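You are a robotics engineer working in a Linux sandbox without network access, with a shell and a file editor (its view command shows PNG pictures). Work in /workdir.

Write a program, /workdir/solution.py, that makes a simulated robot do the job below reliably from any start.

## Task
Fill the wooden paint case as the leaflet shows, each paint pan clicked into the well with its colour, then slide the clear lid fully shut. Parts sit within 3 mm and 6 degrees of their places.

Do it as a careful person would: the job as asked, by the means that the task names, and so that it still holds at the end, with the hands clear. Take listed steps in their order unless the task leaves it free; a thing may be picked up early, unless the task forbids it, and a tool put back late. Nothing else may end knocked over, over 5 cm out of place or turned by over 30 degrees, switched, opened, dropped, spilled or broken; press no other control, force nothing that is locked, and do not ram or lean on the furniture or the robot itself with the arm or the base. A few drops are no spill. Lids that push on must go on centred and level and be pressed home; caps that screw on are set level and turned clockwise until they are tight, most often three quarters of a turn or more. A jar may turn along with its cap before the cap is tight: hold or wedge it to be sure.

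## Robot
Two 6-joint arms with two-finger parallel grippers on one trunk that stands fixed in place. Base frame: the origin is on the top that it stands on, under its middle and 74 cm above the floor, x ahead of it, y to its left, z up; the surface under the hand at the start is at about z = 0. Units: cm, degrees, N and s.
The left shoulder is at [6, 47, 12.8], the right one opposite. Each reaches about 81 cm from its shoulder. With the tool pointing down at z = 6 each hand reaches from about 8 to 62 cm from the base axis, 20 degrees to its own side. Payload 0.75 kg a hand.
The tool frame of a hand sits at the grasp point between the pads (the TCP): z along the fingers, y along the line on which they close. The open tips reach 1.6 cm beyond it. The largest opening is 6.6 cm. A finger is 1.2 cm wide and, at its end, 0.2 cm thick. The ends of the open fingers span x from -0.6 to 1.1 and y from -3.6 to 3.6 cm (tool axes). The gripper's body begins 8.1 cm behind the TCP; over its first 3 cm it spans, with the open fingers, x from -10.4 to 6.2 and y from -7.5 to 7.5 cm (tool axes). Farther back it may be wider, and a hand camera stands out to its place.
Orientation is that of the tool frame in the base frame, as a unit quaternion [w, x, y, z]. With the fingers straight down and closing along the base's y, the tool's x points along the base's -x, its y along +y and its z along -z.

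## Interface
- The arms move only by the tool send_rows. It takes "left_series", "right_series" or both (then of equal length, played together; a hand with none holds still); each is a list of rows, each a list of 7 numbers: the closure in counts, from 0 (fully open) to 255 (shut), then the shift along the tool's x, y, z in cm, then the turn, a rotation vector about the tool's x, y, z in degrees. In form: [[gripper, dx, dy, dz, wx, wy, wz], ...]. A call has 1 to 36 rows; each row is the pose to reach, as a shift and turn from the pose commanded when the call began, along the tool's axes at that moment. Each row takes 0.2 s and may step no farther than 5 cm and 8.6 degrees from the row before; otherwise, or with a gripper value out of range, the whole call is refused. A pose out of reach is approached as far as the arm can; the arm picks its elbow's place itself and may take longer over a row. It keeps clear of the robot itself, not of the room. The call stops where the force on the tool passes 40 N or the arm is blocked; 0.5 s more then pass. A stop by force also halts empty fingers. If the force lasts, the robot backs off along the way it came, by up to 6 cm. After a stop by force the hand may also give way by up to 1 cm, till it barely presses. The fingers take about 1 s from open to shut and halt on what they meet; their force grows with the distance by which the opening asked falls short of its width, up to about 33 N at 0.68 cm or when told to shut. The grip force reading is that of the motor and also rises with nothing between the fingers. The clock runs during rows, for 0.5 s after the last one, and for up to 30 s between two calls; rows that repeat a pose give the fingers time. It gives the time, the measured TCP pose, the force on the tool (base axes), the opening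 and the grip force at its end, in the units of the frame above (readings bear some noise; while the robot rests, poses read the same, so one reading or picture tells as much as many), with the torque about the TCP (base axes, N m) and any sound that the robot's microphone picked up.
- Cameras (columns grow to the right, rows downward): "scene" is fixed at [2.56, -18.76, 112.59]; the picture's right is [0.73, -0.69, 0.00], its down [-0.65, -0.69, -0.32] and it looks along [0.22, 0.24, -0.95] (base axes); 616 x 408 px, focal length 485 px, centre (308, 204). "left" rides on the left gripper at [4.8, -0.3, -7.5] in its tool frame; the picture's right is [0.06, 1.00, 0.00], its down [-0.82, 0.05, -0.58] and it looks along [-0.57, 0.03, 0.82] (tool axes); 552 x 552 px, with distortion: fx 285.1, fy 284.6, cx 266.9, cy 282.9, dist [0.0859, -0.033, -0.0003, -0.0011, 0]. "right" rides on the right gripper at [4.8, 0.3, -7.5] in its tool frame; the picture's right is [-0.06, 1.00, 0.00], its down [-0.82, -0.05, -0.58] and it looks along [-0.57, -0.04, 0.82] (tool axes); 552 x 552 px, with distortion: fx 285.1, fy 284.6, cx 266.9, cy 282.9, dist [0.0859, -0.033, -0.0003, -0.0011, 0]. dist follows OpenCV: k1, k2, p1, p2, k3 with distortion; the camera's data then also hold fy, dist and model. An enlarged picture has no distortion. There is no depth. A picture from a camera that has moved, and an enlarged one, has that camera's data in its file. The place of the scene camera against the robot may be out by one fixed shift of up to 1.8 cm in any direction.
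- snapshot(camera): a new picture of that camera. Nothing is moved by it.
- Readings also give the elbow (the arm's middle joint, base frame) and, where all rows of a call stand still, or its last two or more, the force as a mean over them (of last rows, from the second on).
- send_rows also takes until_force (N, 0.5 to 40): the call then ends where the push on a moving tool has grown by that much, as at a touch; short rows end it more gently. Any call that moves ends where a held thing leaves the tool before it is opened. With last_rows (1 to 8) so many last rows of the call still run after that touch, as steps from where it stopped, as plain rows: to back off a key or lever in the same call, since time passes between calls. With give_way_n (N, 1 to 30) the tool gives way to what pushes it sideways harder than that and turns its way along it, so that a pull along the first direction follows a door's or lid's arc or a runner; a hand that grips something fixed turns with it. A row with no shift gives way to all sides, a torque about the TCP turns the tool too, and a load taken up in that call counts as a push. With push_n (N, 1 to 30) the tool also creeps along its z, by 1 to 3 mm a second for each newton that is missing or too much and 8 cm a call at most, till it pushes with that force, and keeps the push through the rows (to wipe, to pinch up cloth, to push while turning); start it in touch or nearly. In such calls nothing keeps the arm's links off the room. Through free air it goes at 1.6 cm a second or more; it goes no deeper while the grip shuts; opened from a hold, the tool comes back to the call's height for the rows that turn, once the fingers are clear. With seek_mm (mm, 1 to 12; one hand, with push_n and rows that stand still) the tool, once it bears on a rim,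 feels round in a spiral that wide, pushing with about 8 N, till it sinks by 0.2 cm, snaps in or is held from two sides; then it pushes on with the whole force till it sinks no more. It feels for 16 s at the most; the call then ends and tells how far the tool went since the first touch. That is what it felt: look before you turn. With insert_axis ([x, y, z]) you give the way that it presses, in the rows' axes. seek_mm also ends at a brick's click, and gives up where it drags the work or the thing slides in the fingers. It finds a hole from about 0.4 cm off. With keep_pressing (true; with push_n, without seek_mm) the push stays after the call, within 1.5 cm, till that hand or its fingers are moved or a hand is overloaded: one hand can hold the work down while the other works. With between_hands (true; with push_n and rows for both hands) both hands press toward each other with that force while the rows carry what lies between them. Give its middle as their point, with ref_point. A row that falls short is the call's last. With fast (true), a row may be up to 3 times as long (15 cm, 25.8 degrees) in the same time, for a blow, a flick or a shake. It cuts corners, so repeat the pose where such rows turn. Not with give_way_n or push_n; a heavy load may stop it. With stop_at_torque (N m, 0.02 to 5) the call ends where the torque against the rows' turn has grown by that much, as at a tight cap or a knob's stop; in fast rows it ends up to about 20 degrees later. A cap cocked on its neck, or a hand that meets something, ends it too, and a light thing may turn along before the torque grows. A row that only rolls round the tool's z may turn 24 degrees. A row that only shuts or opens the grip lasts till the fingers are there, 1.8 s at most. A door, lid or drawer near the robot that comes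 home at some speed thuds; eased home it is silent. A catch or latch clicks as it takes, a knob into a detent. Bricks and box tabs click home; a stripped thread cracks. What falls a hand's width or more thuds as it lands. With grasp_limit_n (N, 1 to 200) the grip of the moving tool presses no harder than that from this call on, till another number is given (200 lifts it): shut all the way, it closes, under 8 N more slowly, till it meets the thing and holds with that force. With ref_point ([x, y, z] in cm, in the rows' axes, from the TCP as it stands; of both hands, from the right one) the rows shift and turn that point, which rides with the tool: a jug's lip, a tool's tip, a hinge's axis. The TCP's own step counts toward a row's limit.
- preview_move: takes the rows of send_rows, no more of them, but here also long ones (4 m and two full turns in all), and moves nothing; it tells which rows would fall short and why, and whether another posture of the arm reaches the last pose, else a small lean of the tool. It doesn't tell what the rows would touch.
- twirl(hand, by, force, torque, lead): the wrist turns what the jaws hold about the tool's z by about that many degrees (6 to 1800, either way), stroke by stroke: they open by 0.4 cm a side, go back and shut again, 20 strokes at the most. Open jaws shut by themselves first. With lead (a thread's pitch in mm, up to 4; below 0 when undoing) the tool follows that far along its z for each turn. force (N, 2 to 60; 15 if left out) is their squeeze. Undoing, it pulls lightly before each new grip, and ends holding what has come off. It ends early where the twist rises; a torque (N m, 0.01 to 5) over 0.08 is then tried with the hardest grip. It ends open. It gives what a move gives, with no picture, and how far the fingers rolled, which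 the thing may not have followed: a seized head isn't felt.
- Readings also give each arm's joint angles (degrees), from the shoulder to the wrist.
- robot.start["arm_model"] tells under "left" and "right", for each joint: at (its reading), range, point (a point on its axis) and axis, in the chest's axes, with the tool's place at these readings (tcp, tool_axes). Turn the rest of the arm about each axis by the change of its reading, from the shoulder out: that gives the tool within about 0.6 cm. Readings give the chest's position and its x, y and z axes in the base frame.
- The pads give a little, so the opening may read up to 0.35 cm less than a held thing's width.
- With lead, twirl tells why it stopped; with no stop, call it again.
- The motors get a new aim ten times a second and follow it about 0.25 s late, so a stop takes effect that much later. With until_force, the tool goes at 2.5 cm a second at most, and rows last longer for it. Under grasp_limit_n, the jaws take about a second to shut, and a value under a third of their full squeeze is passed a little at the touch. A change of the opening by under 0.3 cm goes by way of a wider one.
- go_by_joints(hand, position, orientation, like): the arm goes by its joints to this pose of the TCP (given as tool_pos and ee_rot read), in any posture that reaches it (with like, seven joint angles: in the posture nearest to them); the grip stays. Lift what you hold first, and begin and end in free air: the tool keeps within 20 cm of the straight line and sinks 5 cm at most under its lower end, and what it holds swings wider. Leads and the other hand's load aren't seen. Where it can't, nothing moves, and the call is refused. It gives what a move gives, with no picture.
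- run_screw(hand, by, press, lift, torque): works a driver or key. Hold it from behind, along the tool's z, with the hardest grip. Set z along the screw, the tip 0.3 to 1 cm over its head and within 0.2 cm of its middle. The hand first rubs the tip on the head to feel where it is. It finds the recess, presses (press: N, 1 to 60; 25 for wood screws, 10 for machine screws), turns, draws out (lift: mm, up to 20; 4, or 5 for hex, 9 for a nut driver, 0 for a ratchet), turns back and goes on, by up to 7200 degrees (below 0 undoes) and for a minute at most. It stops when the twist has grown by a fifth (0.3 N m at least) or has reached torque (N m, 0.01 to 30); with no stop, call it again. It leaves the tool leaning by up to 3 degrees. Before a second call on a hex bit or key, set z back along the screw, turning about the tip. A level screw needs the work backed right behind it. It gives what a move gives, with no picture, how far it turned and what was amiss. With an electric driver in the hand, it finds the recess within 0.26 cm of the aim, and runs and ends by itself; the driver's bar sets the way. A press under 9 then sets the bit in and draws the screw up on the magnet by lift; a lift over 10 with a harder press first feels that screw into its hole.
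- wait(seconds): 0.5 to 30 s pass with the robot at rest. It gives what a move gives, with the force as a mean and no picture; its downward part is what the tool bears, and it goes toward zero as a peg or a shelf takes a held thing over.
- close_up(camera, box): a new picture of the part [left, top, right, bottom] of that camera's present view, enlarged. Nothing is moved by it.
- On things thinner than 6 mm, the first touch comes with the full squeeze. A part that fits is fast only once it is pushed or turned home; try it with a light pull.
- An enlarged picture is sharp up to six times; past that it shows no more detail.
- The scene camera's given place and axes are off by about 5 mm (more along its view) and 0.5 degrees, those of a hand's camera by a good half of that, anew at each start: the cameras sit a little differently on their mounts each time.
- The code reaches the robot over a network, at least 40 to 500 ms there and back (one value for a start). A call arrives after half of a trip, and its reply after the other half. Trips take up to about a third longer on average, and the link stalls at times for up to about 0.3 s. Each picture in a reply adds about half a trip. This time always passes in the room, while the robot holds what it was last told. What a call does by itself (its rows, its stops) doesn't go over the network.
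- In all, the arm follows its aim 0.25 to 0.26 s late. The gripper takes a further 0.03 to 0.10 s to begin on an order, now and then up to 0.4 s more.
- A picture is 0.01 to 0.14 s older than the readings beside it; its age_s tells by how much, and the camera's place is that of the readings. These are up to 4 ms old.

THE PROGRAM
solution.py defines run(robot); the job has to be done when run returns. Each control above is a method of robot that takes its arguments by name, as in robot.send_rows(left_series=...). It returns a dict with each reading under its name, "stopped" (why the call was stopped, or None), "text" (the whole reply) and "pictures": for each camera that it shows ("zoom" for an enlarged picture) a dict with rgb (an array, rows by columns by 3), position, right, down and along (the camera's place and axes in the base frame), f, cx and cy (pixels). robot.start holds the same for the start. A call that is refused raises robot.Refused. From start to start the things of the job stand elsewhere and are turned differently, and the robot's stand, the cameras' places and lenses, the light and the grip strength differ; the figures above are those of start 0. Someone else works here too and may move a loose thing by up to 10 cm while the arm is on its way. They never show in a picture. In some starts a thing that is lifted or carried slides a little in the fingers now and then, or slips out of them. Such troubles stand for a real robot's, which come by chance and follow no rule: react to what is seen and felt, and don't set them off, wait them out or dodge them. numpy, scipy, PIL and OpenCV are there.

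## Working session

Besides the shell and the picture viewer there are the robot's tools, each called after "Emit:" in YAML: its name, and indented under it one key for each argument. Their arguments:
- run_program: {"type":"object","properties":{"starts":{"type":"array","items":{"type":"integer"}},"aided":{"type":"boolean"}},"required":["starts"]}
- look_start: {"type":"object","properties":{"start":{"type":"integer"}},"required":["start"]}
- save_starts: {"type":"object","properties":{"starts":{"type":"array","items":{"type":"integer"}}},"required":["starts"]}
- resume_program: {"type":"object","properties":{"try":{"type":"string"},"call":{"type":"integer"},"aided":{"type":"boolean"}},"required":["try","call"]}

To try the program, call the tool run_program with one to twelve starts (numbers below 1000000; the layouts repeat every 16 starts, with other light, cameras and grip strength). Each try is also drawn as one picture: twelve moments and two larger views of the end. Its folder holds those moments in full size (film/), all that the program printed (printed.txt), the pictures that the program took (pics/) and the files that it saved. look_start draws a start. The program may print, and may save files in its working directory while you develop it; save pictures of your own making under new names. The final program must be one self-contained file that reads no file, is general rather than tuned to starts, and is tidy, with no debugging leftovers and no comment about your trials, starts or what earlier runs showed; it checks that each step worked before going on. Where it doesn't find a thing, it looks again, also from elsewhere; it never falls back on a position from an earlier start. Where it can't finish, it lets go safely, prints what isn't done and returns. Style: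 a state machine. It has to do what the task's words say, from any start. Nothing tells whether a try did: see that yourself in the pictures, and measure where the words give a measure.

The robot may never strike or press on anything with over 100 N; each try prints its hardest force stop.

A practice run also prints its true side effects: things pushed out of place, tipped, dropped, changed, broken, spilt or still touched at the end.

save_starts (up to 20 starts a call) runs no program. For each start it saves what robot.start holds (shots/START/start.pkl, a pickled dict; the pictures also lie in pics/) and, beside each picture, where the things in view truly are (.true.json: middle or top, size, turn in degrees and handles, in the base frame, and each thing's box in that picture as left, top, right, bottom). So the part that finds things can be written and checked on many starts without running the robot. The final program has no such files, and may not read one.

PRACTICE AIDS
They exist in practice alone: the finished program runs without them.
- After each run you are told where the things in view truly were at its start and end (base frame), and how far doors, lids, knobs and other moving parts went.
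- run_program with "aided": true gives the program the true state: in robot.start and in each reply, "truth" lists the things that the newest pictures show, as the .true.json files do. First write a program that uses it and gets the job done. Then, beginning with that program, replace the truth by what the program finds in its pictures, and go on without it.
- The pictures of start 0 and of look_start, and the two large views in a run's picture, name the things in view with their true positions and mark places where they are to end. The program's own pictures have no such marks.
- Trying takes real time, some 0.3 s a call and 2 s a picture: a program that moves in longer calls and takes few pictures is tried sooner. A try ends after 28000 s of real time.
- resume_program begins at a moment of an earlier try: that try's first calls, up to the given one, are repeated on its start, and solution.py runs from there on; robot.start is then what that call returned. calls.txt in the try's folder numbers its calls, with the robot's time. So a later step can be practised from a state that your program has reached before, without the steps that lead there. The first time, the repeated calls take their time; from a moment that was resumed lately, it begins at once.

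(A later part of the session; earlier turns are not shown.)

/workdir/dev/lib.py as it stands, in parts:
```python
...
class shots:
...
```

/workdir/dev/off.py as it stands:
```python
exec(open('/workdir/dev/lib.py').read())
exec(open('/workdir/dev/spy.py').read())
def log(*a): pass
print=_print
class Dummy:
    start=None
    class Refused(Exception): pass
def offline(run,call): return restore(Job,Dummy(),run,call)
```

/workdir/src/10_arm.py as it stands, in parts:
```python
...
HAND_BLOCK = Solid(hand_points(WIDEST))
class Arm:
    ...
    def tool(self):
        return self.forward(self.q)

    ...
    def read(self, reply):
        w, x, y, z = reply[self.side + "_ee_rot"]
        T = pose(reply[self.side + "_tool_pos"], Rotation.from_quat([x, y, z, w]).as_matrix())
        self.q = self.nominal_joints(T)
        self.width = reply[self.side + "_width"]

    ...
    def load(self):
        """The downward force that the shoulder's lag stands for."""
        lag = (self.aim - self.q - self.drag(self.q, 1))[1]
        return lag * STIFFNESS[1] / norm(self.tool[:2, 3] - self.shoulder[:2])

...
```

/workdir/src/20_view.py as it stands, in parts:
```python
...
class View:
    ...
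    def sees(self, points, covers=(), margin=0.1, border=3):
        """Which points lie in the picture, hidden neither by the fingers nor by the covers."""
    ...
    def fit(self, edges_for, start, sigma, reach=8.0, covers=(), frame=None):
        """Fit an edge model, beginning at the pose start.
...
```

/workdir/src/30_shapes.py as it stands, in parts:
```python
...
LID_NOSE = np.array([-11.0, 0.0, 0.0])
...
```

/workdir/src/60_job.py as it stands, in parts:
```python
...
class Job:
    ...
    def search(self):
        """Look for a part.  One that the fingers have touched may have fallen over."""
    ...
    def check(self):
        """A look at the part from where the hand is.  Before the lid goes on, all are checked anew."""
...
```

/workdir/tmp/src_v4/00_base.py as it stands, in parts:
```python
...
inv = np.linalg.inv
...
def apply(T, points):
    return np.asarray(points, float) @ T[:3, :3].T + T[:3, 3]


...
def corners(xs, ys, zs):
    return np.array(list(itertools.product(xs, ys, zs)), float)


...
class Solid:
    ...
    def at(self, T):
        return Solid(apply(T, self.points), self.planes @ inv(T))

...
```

View /workdir/tmp/a.png

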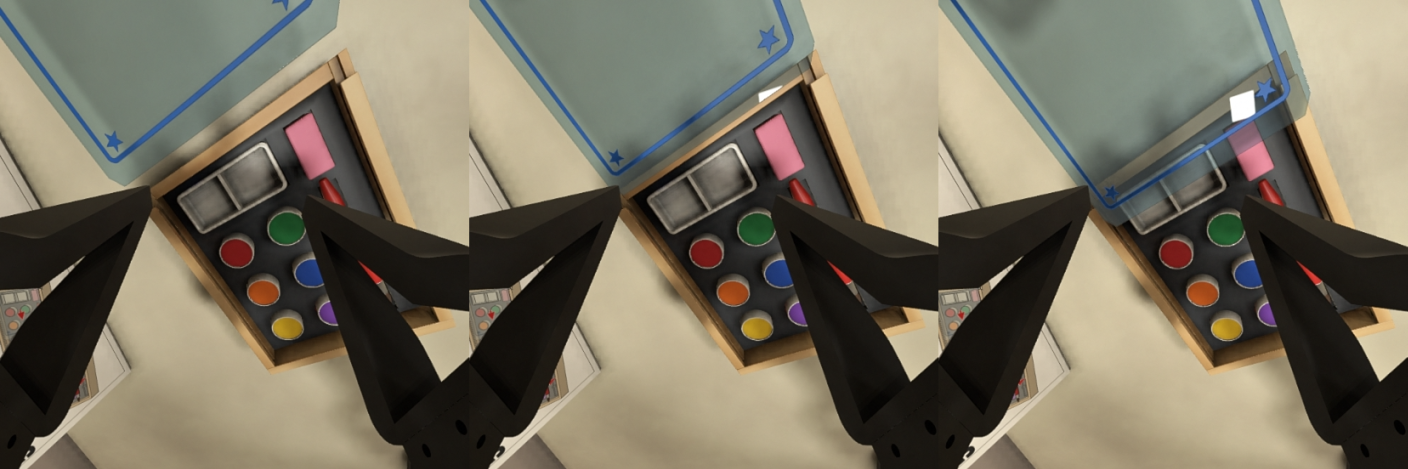

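```bash
cd /workdir; awk '/approach lid/{f=1} f' runs/022_start38/log.txt | grep -v '   lower\|   line' | cut -c1-200 | head -90; grep -n -A25 "CHAOS eraser" runs/022_start38/log.txt | grep -v '   lower\|   line' | cut -c1-200;  grep -B12 -A8 "eraser does not sit" runs/022_start38/log.txt | grep -v '   lower\|   line' | cut -c1-200
```

```text
642/463 STATE approach lid
642/463 plan lid right 3.25 [ 34.77 -36.97   2.22] pitch -12 width 1.6 3.6 spot False
648/465 STATE grasp lid
648/466 part [ 0.04 -0.04 -0.01 -0.12 -0.25  0.02] 0.97 217
654/471 grasped [ 0.07  0.09 -0.09 -0.3   0.32 -0.32] 1.5
656/472 STATE carry_lid lid
656/473 held [-0.05 -0.03  0.11  2.36 -0.7   0.5 ] 0.99 94 1
661/476 CHAOS lid 12 31 [24.21 14.69  5.12  0.09 -0.36 12.57]
Trouble: chaos lid.
661/476 STATE recover lid
665/480 STATE choose lid
665/480 STATE search lid
668/482 case (array([ 0.09, -0.06,  0.01, -0.05, -0.05,  0.07]), np.float64(0.72), 213)
668/482    locate lid [0.0] [  32.91  -15.58   -0.04    0.      0.02 -109.95] 0.96 422
668/482 found lid [  32.91  -15.58    0.     -0.     -0.   -109.95]
668/482    truth lid [25.48 19.09  1.1 ] yaw 16.0 tilt 0 [0.0, 2.1] case [31.9, 16.7, 2.2] -126.0 0
668/482 STATE choose lid
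668/482 STATE approach lid
668/482 plan lid right 3.44 [ 29.53 -24.99   2.3 ] pitch 12 width 1.6 3.6 spot False
674/483 STATE grasp lid
674/484 part [ 0.03 -0.06 -0.06 -0.06 -0.08 -0.16] 0.89 131
680/489 grasped [ 0.01 -0.02 -0.08 -0.41  0.4  -0.32] 1.54
681/490 STATE carry_lid lid
Trouble: the lid has slipped out of the fingers.
681/491 STATE recover lid
682/492    >> ['stopped (right hand): the held thing left the tool; the commanded pose is now the measured one']
687/496 STATE choose lid
687/496 STATE search lid
692/498 case None
692/498    locate lid [0.0] [  32.89  -15.68   -0.05    0.03   -0.03 -110.  ] 0.92 344
692/498 found lid [  32.89  -15.68    0.     -0.     -0.   -110.  ]
692/498    truth lid [25.56 19.15  1.1 ] yaw 16.0 tilt 0 [0.0, 2.1] case [31.9, 16.7, 2.2] -126.0 0
692/498 STATE choose lid
692/498 STATE approach lid
692/498 plan lid right 0.49 [ 29.28 -25.01   2.15] pitch 0 width 1.6 3.6 spot [ 24.  -8.   0.   0.   0. 135.]
697/499 STATE grasp lid
697/500 part [-0.04 -0.02 -0.03 -0.04 -0.1  -0.08] 0.91 179
702/504 grasped [ 0.01 -0.08  0.07 -0.51  0.25 -0.43] 1.53
704/505 STATE set_down lid
709/507 held [-0.03  0.01  0.15 -2.47 -1.24  0.04] 0.91 85 1
719/517    truth lid [24.54  7.28  1.1 ] yaw -100.0 tilt 0 [0.0, 2.1] case [31.9, 16.7, 2.2] -126.0 0
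719/517 STATE choose lid
719/517 STATE approach lid
719/517 plan lid left 1.66 [16.91 -0.76  2.3 ] pitch 12 width 1.6 3.6 spot False
729/519 STATE grasp lid
729/520 part [-0.08  0.08 -0.21 -0.24  0.24 -0.36] 0.86 121
735/526 grasped [ 0.05 -0.04  0.11  1.07  0.02  0.27] 1.51
737/527 STATE carry_lid lid
737/528 held [-0.05  0.01  0.4   1.4  -0.44 -0.03] 0.85 74 1
742/530 held [-0.   -0.01  0.02  0.13  0.08 -0.17] 0.82 71 1
Trouble: the other hand cannot see the open end of the case.
742/530 STATE recover lid
746/534 STATE regain_case lid
750/536 case (array([-0.11,  0.08, -0.04, -0.03,  0.16,  0.01]), np.float64(0.92), 153)
750/536 STATE carry_lid lid
750/537 held [ 0.07 -0.01  0.24  1.35  0.81 -0.78] 0.91 80 1
754/539 held [ 0.07 -0.01  0.35  1.55  0.4  -0.03] 0.83 76 1
Trouble: the other hand cannot see the open end of the case.
754/539 STATE recover lid
758/543 STATE put_aside lid
758/543 STATE set_down lid
764/545 held [ 0.    0.01  0.04  0.53 -0.37  0.09] 0.86 78 1
774/554    truth lid [26.75  4.07  1.1 ] yaw -99.0 tilt 0 [0.0, 2.1] case [31.9, 16.7, 2.2] -126.0 0
774/554 STATE choose lid
774/554 STATE approach lid
774/554 plan lid right 2.23 [13.36 -0.39  2.22] pitch -24 width 1.6 3.6 spot [ 24. -20.   0.   0.   0. 180.]
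790/556 STATE grasp lid
790/557 part [-0.02 -0.1   0.03 -0.06 -0.26  0.04] 0.92 200
796/562 grasped [ 0.09 -0.01 -0.11 -0.26 -0.13 -0.24] 1.55
797/563 STATE set_down lid
800/565 held [ 0.02  0.04 -0.12 -0.43  0.22 -0.14] 0.8 108 1
809/573    truth lid [34.27 14.47  1.1 ] yaw -54.0 tilt 0 [0.0, 2.1] case [31.9, 16.7, 2.2] -126.0 0
809/573 STATE choose lid
809/573 STATE approach lid
809/573 plan lid right 4.66 [ 14.01 -20.     2.3 ] pitch 12 width 1.6 3.6 spot False
811/574 STATE grasp lid
811/575 part [-0.09 -0.07 -0.04 -0.08 -0.07  0.14] 0.87 129
817/580 grasped [ 0.08  0.04  0.07 -0.6   0.14 -0.54] 1.53
818/581 STATE carry_lid lid
Trouble: the lid has slipped out of the fingers.
818/582 STATE recover lid
819/583    >> ['stopped (right hand): the held thing left the tool; the commanded pose is now the measured one']
824/587 STATE choose lid
824/587 STATE search lid
826/589 case (array([-0.09, -0.11, -0.04, -0.08,  0.01, -0.04]), np.float64(0.73), 388)
826/589    locate lid [0.0] [  24.13  -19.87   -0.06   -0.31    0.18 -179.86] 1.0 385
826/589 found lid [  24.13  -19.87    0.     -0.     -0.   -179.86]
826/589    truth lid [34.13 14.5   1.1 ] yaw -54.0 tilt 0 [0.0, 2.1] case [31.9, 16.7, 2.2] -126.0 0
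826/589 STATE choose lid
826/589 STATE approach lid
308:430/328 CHAOS eraser 9 11 [  7.59  -4.84   6.03  -0.2    0.14 179.74]
309-Trouble: chaos eraser.
310-430/328 STATE recover eraser
311-435/332 STATE choose eraser
312-435/332 STATE search eraser
313-436/334 case (array([-0.03,  0.02, -0.02, -0.04,  0.1 ,  0.01]), np.float64(0.9), 673)
314-436/334    locate eraser [0.7, 2.2, 3.4] [32.47 -1.82  2.58 -9.58  5.02 80.65] 0.99 72
315-436/334 found eraser [32.44 -1.7   2.57  0.    0.   80.56]
316-436/334    truth eraser [0.14 0.14 3.  ] yaw 1.0 tilt 0 [2.2, 3.7] case [37.6, 5.3, 2.2] -99.0 0
317-436/334 seated eraser [-0.06  0.19  0.   -0.    0.01  1.34] 1.0 40 rise 0.19
318-436/334 STATE choose eraser
319-436/334 STATE inspect eraser
320-442/336 case (array([ 0.02, -0.01,  0.02,  0.02,  0.11, -0.03]), np.float64(0.96), 696)
321-442/336 seated eraser [ 0.04 -0.03  0.    0.    0.    0.32] 0.9 36 rise 0.32
322-453/340 case (array([-0.02, -0.01, -0.02,  0.33,  0.21, -0.05]), np.float64(0.96), 670)
323-453/340 seated eraser [ 0.43  0.22  0.    0.   -0.    0.36] 1.0 39 rise 0.09
324-Trouble: the eraser does not sit in its place.
325-453/340 STATE recover eraser
326-455/342 STATE choose eraser
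327-455/342 STATE search eraser
328-457/344 case (array([-0.04,  0.04, -0.  ,  0.32,  0.38,  0.14]), np.float64(0.93), 585)
329-461/346 case (array([ 0.04,  0.04,  0.  ,  0.27,  0.23, -0.04]), np.float64(0.91), 496)
330-468/349 case (array([ 0.01, -0.07, -0.02,  0.23,  0.22, -0.11]), np.float64(0.98), 476)
331-476/352 case (array([-0.  , -0.01, -0.03, -0.07,  0.1 ,  0.03]), np.float64(0.91), 611)
332-476/352    locate eraser [0.7, 2.2, 3.4] [32.52 -1.61  2.24 -0.59 -2.84 81.76] 1.0 71
333-476/352 found eraser [32.49 -1.63  2.24  0.    0.   81.81]
435/332 STATE search eraser
436/334 case (array([-0.03,  0.02, -0.02, -0.04,  0.1 ,  0.01]), np.float64(0.9), 673)
436/334    locate eraser [0.7, 2.2, 3.4] [32.47 -1.82  2.58 -9.58  5.02 80.65] 0.99 72
436/334 found eraser [32.44 -1.7   2.57  0.    0.   80.56]
436/334    truth eraser [0.14 0.14 3.  ] yaw 1.0 tilt 0 [2.2, 3.7] case [37.6, 5.3, 2.2] -99.0 0
436/334 seated eraser [-0.06  0.19  0.   -0.    0.01  1.34] 1.0 40 rise 0.19
436/334 STATE choose eraser
436/334 STATE inspect eraser
442/336 case (array([ 0.02, -0.01,  0.02,  0.02,  0.11, -0.03]), np.float64(0.96), 696)
442/336 seated eraser [ 0.04 -0.03  0.    0.    0.    0.32] 0.9 36 rise 0.32
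453/340 case (array([-0.02, -0.01, -0.02,  0.33,  0.21, -0.05]), np.float64(0.96), 670)
453/340 seated eraser [ 0.43  0.22  0.    0.   -0.    0.36] 1.0 39 rise 0.09
Trouble: the eraser does not sit in its place.
453/340 STATE recover eraser
455/342 STATE choose eraser
455/342 STATE search eraser
457/344 case (array([-0.04,  0.04, -0.  ,  0.32,  0.38,  0.14]), np.float64(0.93), 585)
461/346 case (array([ 0.04,  0.04,  0.  ,  0.27,  0.23, -0.04]), np.float64(0.91), 496)
468/349 case (array([ 0.01, -0.07, -0.02,  0.23,  0.22, -0.11]), np.float64(0.98), 476)
476/352 case (array([-0.  , -0.01, -0.03, -0.07,  0.1 ,  0.03]), np.float64(0.91), 611)
476/352    locate eraser [0.7, 2.2, 3.4] [32.52 -1.61  2.24 -0.59 -2.84 81.76] 1.0 71
```

```bash
cd /workdir; awk '/CHAOS green/{f=1} /approach blue/{f=0} f' runs/022_start36/log.txt | grep -v '   lower\|   line\| case ' | cut -c1-180 | head -70; grep -h "truth green" runs/022_start36/log.txt | cut -c1-150; echo; awk '/CHAOS brush/{f=1} f' runs/022_start39/log.txt | grep -v '   lower\|   line' | cut -c1-180 | head -14; grep -B14 "not get down" runs/022_start39/log.txt | cut -c1-170
```

```text
235/163 CHAOS green 6 24 [-10.14   1.73   7.59   0.04  -0.21  50.33]
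Trouble: chaos green.
235/163 STATE recover green
238/166 STATE choose green
238/166 STATE search green
239/168    locate green on its side [0.0] [  32.38   18.51    0.01    0.01    0.   -106.02] 0.73 46
239/168 found green on its side [  32.38   18.51    0.     -0.     -0.   -106.02]
239/168 STATE choose green
239/168 STATE approach green on its side
Trouble: no hand can take the green on its side to its place.
239/168 STATE recover green on its side
243/170 STATE choose green on its side
243/170 STATE search green
244/172    locate green on its side [0.0] [  32.28   18.56    0.      0.04    0.03 -106.14] 0.86 54
244/172 found green on its side [  32.28   18.56    0.     -0.     -0.   -106.14]
244/172 STATE choose green
244/172 STATE approach green on its side
Trouble: no hand can take the green on its side to its place.
244/172 STATE recover green on its side
248/174 STATE choose green on its side
248/174 STATE search green
249/176    locate green on its side [0.0] [  32.27   18.51   -0.     -0.02   -0.02 -105.96] 0.89 56
249/176 found green on its side [  32.27   18.51    0.     -0.     -0.   -105.96]
249/176 STATE choose green
249/176 STATE approach green on its side
Trouble: no hand can take the green on its side to its place.
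249/176 STATE recover green on its side
252/178 STATE choose green on its side
252/178 STATE search green
253/180    locate green on its side [0.0] [  32.31   18.48   -0.     -0.     -0.   -105.87] 0.89 56
253/180 found green on its side [  32.31   18.48    0.     -0.     -0.   -105.87]
253/180 STATE choose green
253/180 STATE approach green on its side
Trouble: no hand can take the green on its side to its place.
253/180 STATE recover green on its side
257/182 STATE choose green on its side
257/182 STATE search green
272/189    locate green on its side [0.7, 2.2, 3.4] [32.29 18.65  0.08  2.59 -2.58 77.51] 0.87 55
272/189 found green on its side [32.28 18.6   0.1   0.    0.   77.52]
272/189 STATE choose green
272/189 STATE approach green on its side
272/189 plan green on its side left 4.74 [32.46 19.4   2.73] pitch 35 width 3.2 5.2 spot [ 16. -16.   0.   0.   0.  45.]
282/191 STATE grasp green on its side
282/192 part [-0.02  0.03 -0.09 -0.33  0.08 -3.79] 0.54 61
287/196 grasped [-0.   -0.04  0.11  0.07 -0.03 -0.22] 3.03
288/197 STATE set_down green on its side
293/199 held [-0.03 -0.01  0.08 -0.46 -0.4  -0.16] 0.46 38 5
302/207 STATE choose green on its side
302/207 STATE approach green on its side
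302/207 plan green on its side right 0.33 [ 16.34 -15.65   2.4 ] pitch 0 width 3.2 5.2 spot [ 16. -16.   0.   0.   0.   0.]
312/209 STATE grasp green on its side
312/210 part [ 0.09 -0.24 -0.02  0.   -0.02  2.62] 0.69 44
318/215 grasped [ 0.02  0.05  0.05 -0.15 -0.01  0.02] 3.07
320/216 STATE set_down green on its side
322/218 held [-0.02 -0.02  0.24  0.15 -0.04  2.65] 0.89 39 1
332/226 STATE choose green on its side
332/226 STATE approach green on its side
332/226 plan green right 0.6 [ 17.25 -15.95   2.37] pitch -38 width 3.2 5.2 spot [ 16.06 -15.96   0.     0.     0.     0.16]
334/227 STATE grasp green on its side
334/228 part [ 0.   -0.1   0.    0.   -0.01  9.42] 0.31 20
Trouble: the green on its side is no longer where it was seen.
334/228 STATE recover green on its side
338/232 STATE choose green on its side
338/232 STATE search green
369/243    locate green on its side [0.0] [ 15.94 -16.18  -0.01  -0.     0.     2.9 ] 0.8 47
369/243 found green on its side [ 15.94 -16.18   0.     0.     0.     2.9 ]
369/243 STATE choose green
369/243 STATE approach green on its side
369/243 plan green right 2.1 [ 17.13 -16.12   2.37] pitch -38 width 3.2 5.2 spot [ 15.94 -16.18   0.     0.     0.     2.9 ]
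378/245 STATE grasp green on its side
239/168    truth green [-17.3  -1.6   1.6] yaw -1.0 tilt 90 [-0.6, 3.8] case [34.0, 4.0, 2.2] -90.0 0
244/172    truth green [-17.3  -1.6   1.6] yaw -1.0 tilt 90 [-0.6, 3.8] case [34.0, 4.0, 2.2] -90.0 0
249/176    truth green [-17.3  -1.6   1.6] yaw -1.0 tilt 90 [-0.6, 3.8] case [34.0, 4.0, 2.2] -90.0 0
253/180    truth green [-17.3  -1.6   1.6] yaw -1.0 tilt 90 [-0.6, 3.8] case [34.0, 4.0, 2.2] -90.0 0
272/189    truth green [-17.3  -1.6   1.6] yaw -1.0 tilt 90 [-0.6, 3.8] case [34.0, 4.0, 2.2] -90.0 0
302/207    truth green [ 17.4 -17.7   1.6] yaw 0.0 tilt 90 [-0.6, 3.7] case [34.0, 4.0, 2.2] -90.0 0
332/226    truth green [ 17.2 -17.9   1.6] yaw 1.0 tilt 90 [-0.6, 3.7] case [34.0, 4.0, 2.2] -90.0 0
369/243    truth green [ 17.2 -17.9   1.6] yaw 1.0 tilt 90 [-0.6, 3.7] case [34.0, 4.0, 2.2] -90.0 0
400/262    truth green [ 17.3 -17.9   0.8] yaw 6.0 tilt 179 [0.0, 1.5] case [34.0, 4.0, 2.2] -90.0 0
410/270    truth green [ 17.3 -17.9   0.8] yaw 6.0 tilt 179 [0.0, 1.5] case [34.0, 4.0, 2.2] -90.0 0
434/290    truth green [ 13.1 -17.8   0.8] yaw -7.0 tilt 180 [0.0, 1.5] case [34.0, 4.0, 2.2] -90.0 0
460/309    truth green [ 13.  -17.6   1.6] yaw 0.0 tilt 90 [-0.7, 3.9] case [34.0, 4.0, 2.2] -90.0 0
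486/328    truth green [ 17.1 -17.8   1.6] yaw 0.0 tilt 90 [-0.7, 3.8] case [34.0, 4.0, 2.2] -90.0 0
511/346    truth green [ 17.  -17.8   0.8] yaw 0.0 tilt 0 [0.0, 1.5] case [34.0, 4.0, 2.2] -90.0 0
549/378    truth green [-0.  -0.   2.5] yaw 1.0 tilt 0 [1.7, 3.2] case [34.0, 4.0, 2.2] -90.0 0

740/507 CHAOS brush 14 22 [ 0.95 -5.89  6.05  0.03 -0.03 -0.07]
Trouble: chaos brush.
740/507 STATE recover brush
745/511 STATE choose brush
745/511 STATE search brush
747/513 case (array([-0.07,  0.01, -0.03, -0.14,  0.17,  0.07]), np.float64(0.76), 528)
747/513    locate brush [0.7, 2.2, 3.4] [ 17.91   0.04   1.86  -2.54   5.76 -90.45] 0.97 121
747/513 found brush [ 17.93   0.03   1.8   -0.    -0.   -90.63]
747/513    truth brush [ 6.8 -1.8  3.2] yaw -1.0 tilt 37 [1.7, 4.7] case [24.0, 4.0, 2.2] -90.0 0
747/513 STATE choose brush
747/513 STATE approach brush
Trouble: no hand can take the brush to its place.
747/513 STATE recover brush
764/515 STATE choose brush
648/443    lower [-0.09  0.02  0.14 -0.75  0.28 -0.11] 4.0
649/444    lower [-0.03  0.08  0.13 -0.6   0.27  0.05] 5.0
650/445    lower [-0.02  0.09  0.12 -0.52  0.34  0.05] 6.4
650/445 left 0 0.11966760694975287 [-0.02  0.09  0.12 -0.52  0.34  0.05]
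652/446 STATE check palette
655/449 case (array([ 0.  ,  0.  , -0.  , -0.12,  0.01, -0.06]), np.float64(0.81), 522)
655/450    truth palette [ 0.1 -0.   2.5] yaw 0.0 tilt 0 [1.7, 3.2] case [24.0, 4.0, 2.2] -90.0 0
655/450 seated palette [ 0.07  0.02  0.01  0.02  0.03 -0.05] 0.96 172 rise 0.03
655/450 STATE choose palette
655/450 STATE approach eraser
655/450 plan eraser right 5.91 [  2.47 -31.51   2.37] pitch -12 width 4.2 6.2 spot False
659/451 STATE grasp eraser
659/452 part [ 0.17 -0.19 -0.02 -0.06  0.    1.72] 0.95 70
662/454    lower [ 0.03  0.05  0.61  0.28 -0.04  0.16] 9.7
Trouble: the fingers do not get down round the eraser.
```

```bash
cd /workdir; python3 - <<'EOF'
import glob,re,numpy as np
R={}
for d in sorted(glob.glob('runs/018_*')+glob.glob('runs/02*')):
    f=glob.glob(d+'/log.txt') or glob.glob(d+'/printed.txt')
    for l in open(f[0]):
        m=re.search(r'(\d+) seated (\w+) \[(.*)\] (\S+) (\d+) rise (\S+)',l)
        if m:
            e=np.array(m[3].split(),float); n=m[2] if m[2] in('palette','eraser','brush','lid') else 'pan'
            R.setdefault(n,[]).append((round(np.hypot(np.hypot(*e[:2])/.25,max(0,float(m[6]))/.22),2),float(m[4]),d[5:],m[1]))
for n,v in R.items(): v.sort(reverse=True); print(n,len(v),[(float(a),b,c,d) for a,b,c,d in v[:9]])
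EOF
cat > tmp/t_w.py <<'EOF'
exec(open('/workdir/dev/off.py').read())
import os
for d in sorted(glob.glob('/workdir/runs/02[02]_*')+glob.glob('/workdir/runs/018_*')):
    run=os.path.basename(d); C=pickle.load(open(d+'/check.pkl','rb')); S=shots(run)
    for c in [c for c in C if C[c]['state']=='lay_lid']:
        job,_=offline(run,c)
        if c+1 not in S.d: continue
        v=S[c+1]; sc=job.scene; cov=[HAND_BLOCK.at(job.arm.tool)]
        P=corners((5,10,15,20,25),(-7.5,7.5),(3.4,5.6)); s=v.sees(apply(sc.case,P),cov)
        lid=v.fit(lid_edges,job.arm.tool@job.hold,[0.5, 0.5, 0.4, 1.5, 2.5, 1.5],14,cov)
        J=np.c_[np.eye(3),-np.cross(np.eye(3),LID_NOSE)*-np.pi/180]
        sig=np.sqrt(np.diag(J@inv(lid.weight+1e-3*np.eye(6))@J.T))
        print(run,c,apply(inv(sc.case),v.eye),s[P[:,1]<0].sum(),s[P[:,1]>0].sum(),lid.count,sig*10)
EOF
python3 tmp/t_w.py
```

```text
pan 299 [(0.22, 1.0, '020_start22', '319'), (0.2, 1.0, '022_start32', '225'), (0.2, 1.0, '018_start1', '367'), (0.18, 1.0, '020_start22', '319'), (0.18, 1.0, '020_start20', '93'), (0.18, 1.0, '020_start20', '442'), (0.18, 1.0, '018_start1', '367'), (0.18, 1.0, '018_start1', '367'), (0.17, 1.0, '022_start33', '212')]
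palette 54 [(2.46, 0.76, '022_start36', '519'), (2.36, 0.7, '020_start20', '290'), (2.36, 0.59, '020_start20', '272'), (2.06, 0.92, '020_start20', '274'), (1.3, 0.76, '020_start20', '278'), (0.58, 0.94, '018_start10', '325'), (0.53, 1.0, '018_start1', '367'), (0.49, 0.98, '020_start27', '350'), (0.48, 1.0, '018_start12', '341')]
eraser 54 [(2.04, 0.9, '022_start38', '352'), (1.97, 1.0, '022_start38', '340'), (1.47, 0.9, '022_start38', '336'), (1.18, 1.0, '022_start38', '334'), (0.84, 1.0, '018_start9', '329'), (0.61, 1.0, '020_start16', '502'), (0.57, 1.0, '022_start39', '496'), (0.54, 1.0, '020_start25', '318'), (0.53, 1.0, '020_start22', '296')]
brush 46 [(0.95, 0.99, '020_start25', '343'), (0.92, 0.95, '020_start16', '527'), (0.84, 0.98, '018_start9', '356'), (0.75, 0.98, '018_start13', '355'), (0.75, 0.93, '020_start16', '525'), (0.57, 0.99, '020_start27', '350'), (0.57, 0.95, '020_start25', '345'), (0.56, 1.0, '020_start21', '337'), (0.54, 1.0, '018_start9', '358')]
lid 25 [(3.15, 0.3, '022_start33', '620'), (1.25, 0.31, '022_start33', '617'), (0.52, 0.94, '022_start32', '540'), (0.4, 0.97, '018_start13', '435'), (0.4, 0.88, '022_start33', '677'), (0.39, 0.81, '020_start16', '586'), (0.37, 0.9, '022_start35', '452'), (0.37, 0.86, '020_start18', '514'), (0.33, 0.85, '018_start9', '396')]
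018_start1 425 [-1.88 -0.02 21.96] 10 10 349 [0.31 0.2  0.26]
018_start10 339 [ 1.79 -5.45 18.65] 5 10 217 [0.41 0.55 0.56]
018_start12 353 [-1.73 -5.18 16.21] 5 10 237 [0.56 0.31 0.35]
018_start13 411 [ 0.68 -1.03 28.61] 10 10 360 [0.29 0.21 0.42]
018_start14 778 [-8.27 -7.06 22.15] 7 10 251 [0.92 0.42 0.5 ]
018_start15 356 [ 1.96 -5.31 18.66] 5 9 158 [0.45 0.66 0.91]
018_start3 593 [-0.35 -5.91 22.56] 5 10 258 [0.44 0.47 0.44]
018_start8 381 [-1.05 -3.86 21.95] 4 10 249 [0.47 0.25 0.34]
018_start9 371 [-2.89 -6.17 26.91] 10 10 349 [0.43 0.25 0.38]
020_start16 562 [-10.76   8.85  17.34] 10 9 213 [1.51 0.46 0.58]
020_start18 490 [-2.9   7.86 18.48] 10 6 241 [0.76 0.52 0.46]
020_start20 479 [ 1.58 -5.49 18.78] 5 10 254 [0.37 0.39 0.5 ]
020_start21 355 [ 4.17 -0.78 25.04] 8 5 219 [0.19 0.19 0.35]
020_start22 333 [  2.56 -12.21  26.64] 10 8 288 [0.45 0.22 0.35]
020_start25 359 [ 4.32 -1.44 24.98] 8 5 195 [0.4  0.22 0.48]
020_start27 363 [ 1.45 -5.77 19.34] 5 10 223 [0.44 0.58 0.59]
020_start30 388 [-1.86 -5.01 15.8 ] 6 10 236 [0.6  0.32 0.34]
022_start32 513 [-10.51   8.58  17.54] 10 9 195 [1.55 0.49 0.55]
022_start33 497 [-6.04 -0.87 18.94] 10 10 353 [0.56 0.25 0.25]
022_start33 526 [-5.93 -1.83 19.14] 8 10 327 [0.66 0.24 0.27]
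022_start33 573 [-6.13 -1.9  19.04] 9 10 322 [0.69 0.26 0.27]
022_start33 590 [10.81 -3.   22.64] 4 8 147 [0.87 2.88 7.24]
022_start33 653 [-5.75 -2.48 18.94] 6 10 299 [0.89 0.24 0.31]
022_start35 425 [-0.59 -5.65 22.19] 5 10 274 [0.43 0.29 0.36]
022_start36 685 [ 2.   -5.05 18.63] 5 10 228 [0.41 0.58 0.54]
022_start37 409 [ 1.23 -5.36 19.32] 5 10 210 [0.41 0.57 0.64]
022_start38 620 [14.18 -3.39 30.9 ] 8 6 170 [0.17 0.67 3.64]
```

```bash
cd /workdir; ls; ls src dev; wc -l src/*; cat dev/build.sh; cat dev/ed.py
```

```text
dev
pics
runs
shots
solution.py
src
start0
tmp
dev:
build.sh
chaos.py
ed.py
ex0.py
ex1.py
ex2.py
ex3.py
ex4.py
fitarm.py
fitcase.py
go.py
lib.py
mont.py
off.py
sh.sh
spy.py
sum.py
t1.py
t_cal.py
t_cal2.py
t_cal3.py
t_case.py
t_f.py
t_find.py
t_fing.py
t_fitcase.py
t_geo.py
t_geo2.py
t_held.py
t_leaf.py
t_leaf2.py
t_map.py
t_pal.py
t_parts.py
t_plan.py
t_pole.py
t_prior.py
t_resid.py
t_rim.py
t_var.py
util.py

src:
00_base.py
10_arm.py
20_view.py
30_shapes.py
40_find.py
50_plan.py
60_job.py
  157 src/00_base.py
  333 src/10_arm.py
  284 src/20_view.py
  171 src/30_shapes.py
  197 src/40_find.py
  308 src/50_plan.py
  618 src/60_job.py
 2068 total
#!/bin/bash
# usage: build.sh [dev files...]  -> solution.py ; no args: final build (strips #dev lines)
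cd /workdir
if [ $# -eq 0 ]; then cat src/*.py | grep -v '#dev$' > solution.py; else cat src/*.py "$@" > solution.py; fi
python3 -c "import ast;ast.parse(open('solution.py').read())"
def edit(p,*pairs):
    p='/workdir/src/'+p if '/' not in p else p
    s=open(p).read()
    for a,b in zip(pairs[::2],pairs[1::2]):
        assert s.count(a)==1,(p,s.count(a),a); s=s.replace(a,b)
    open(p,'w').write(s)
```

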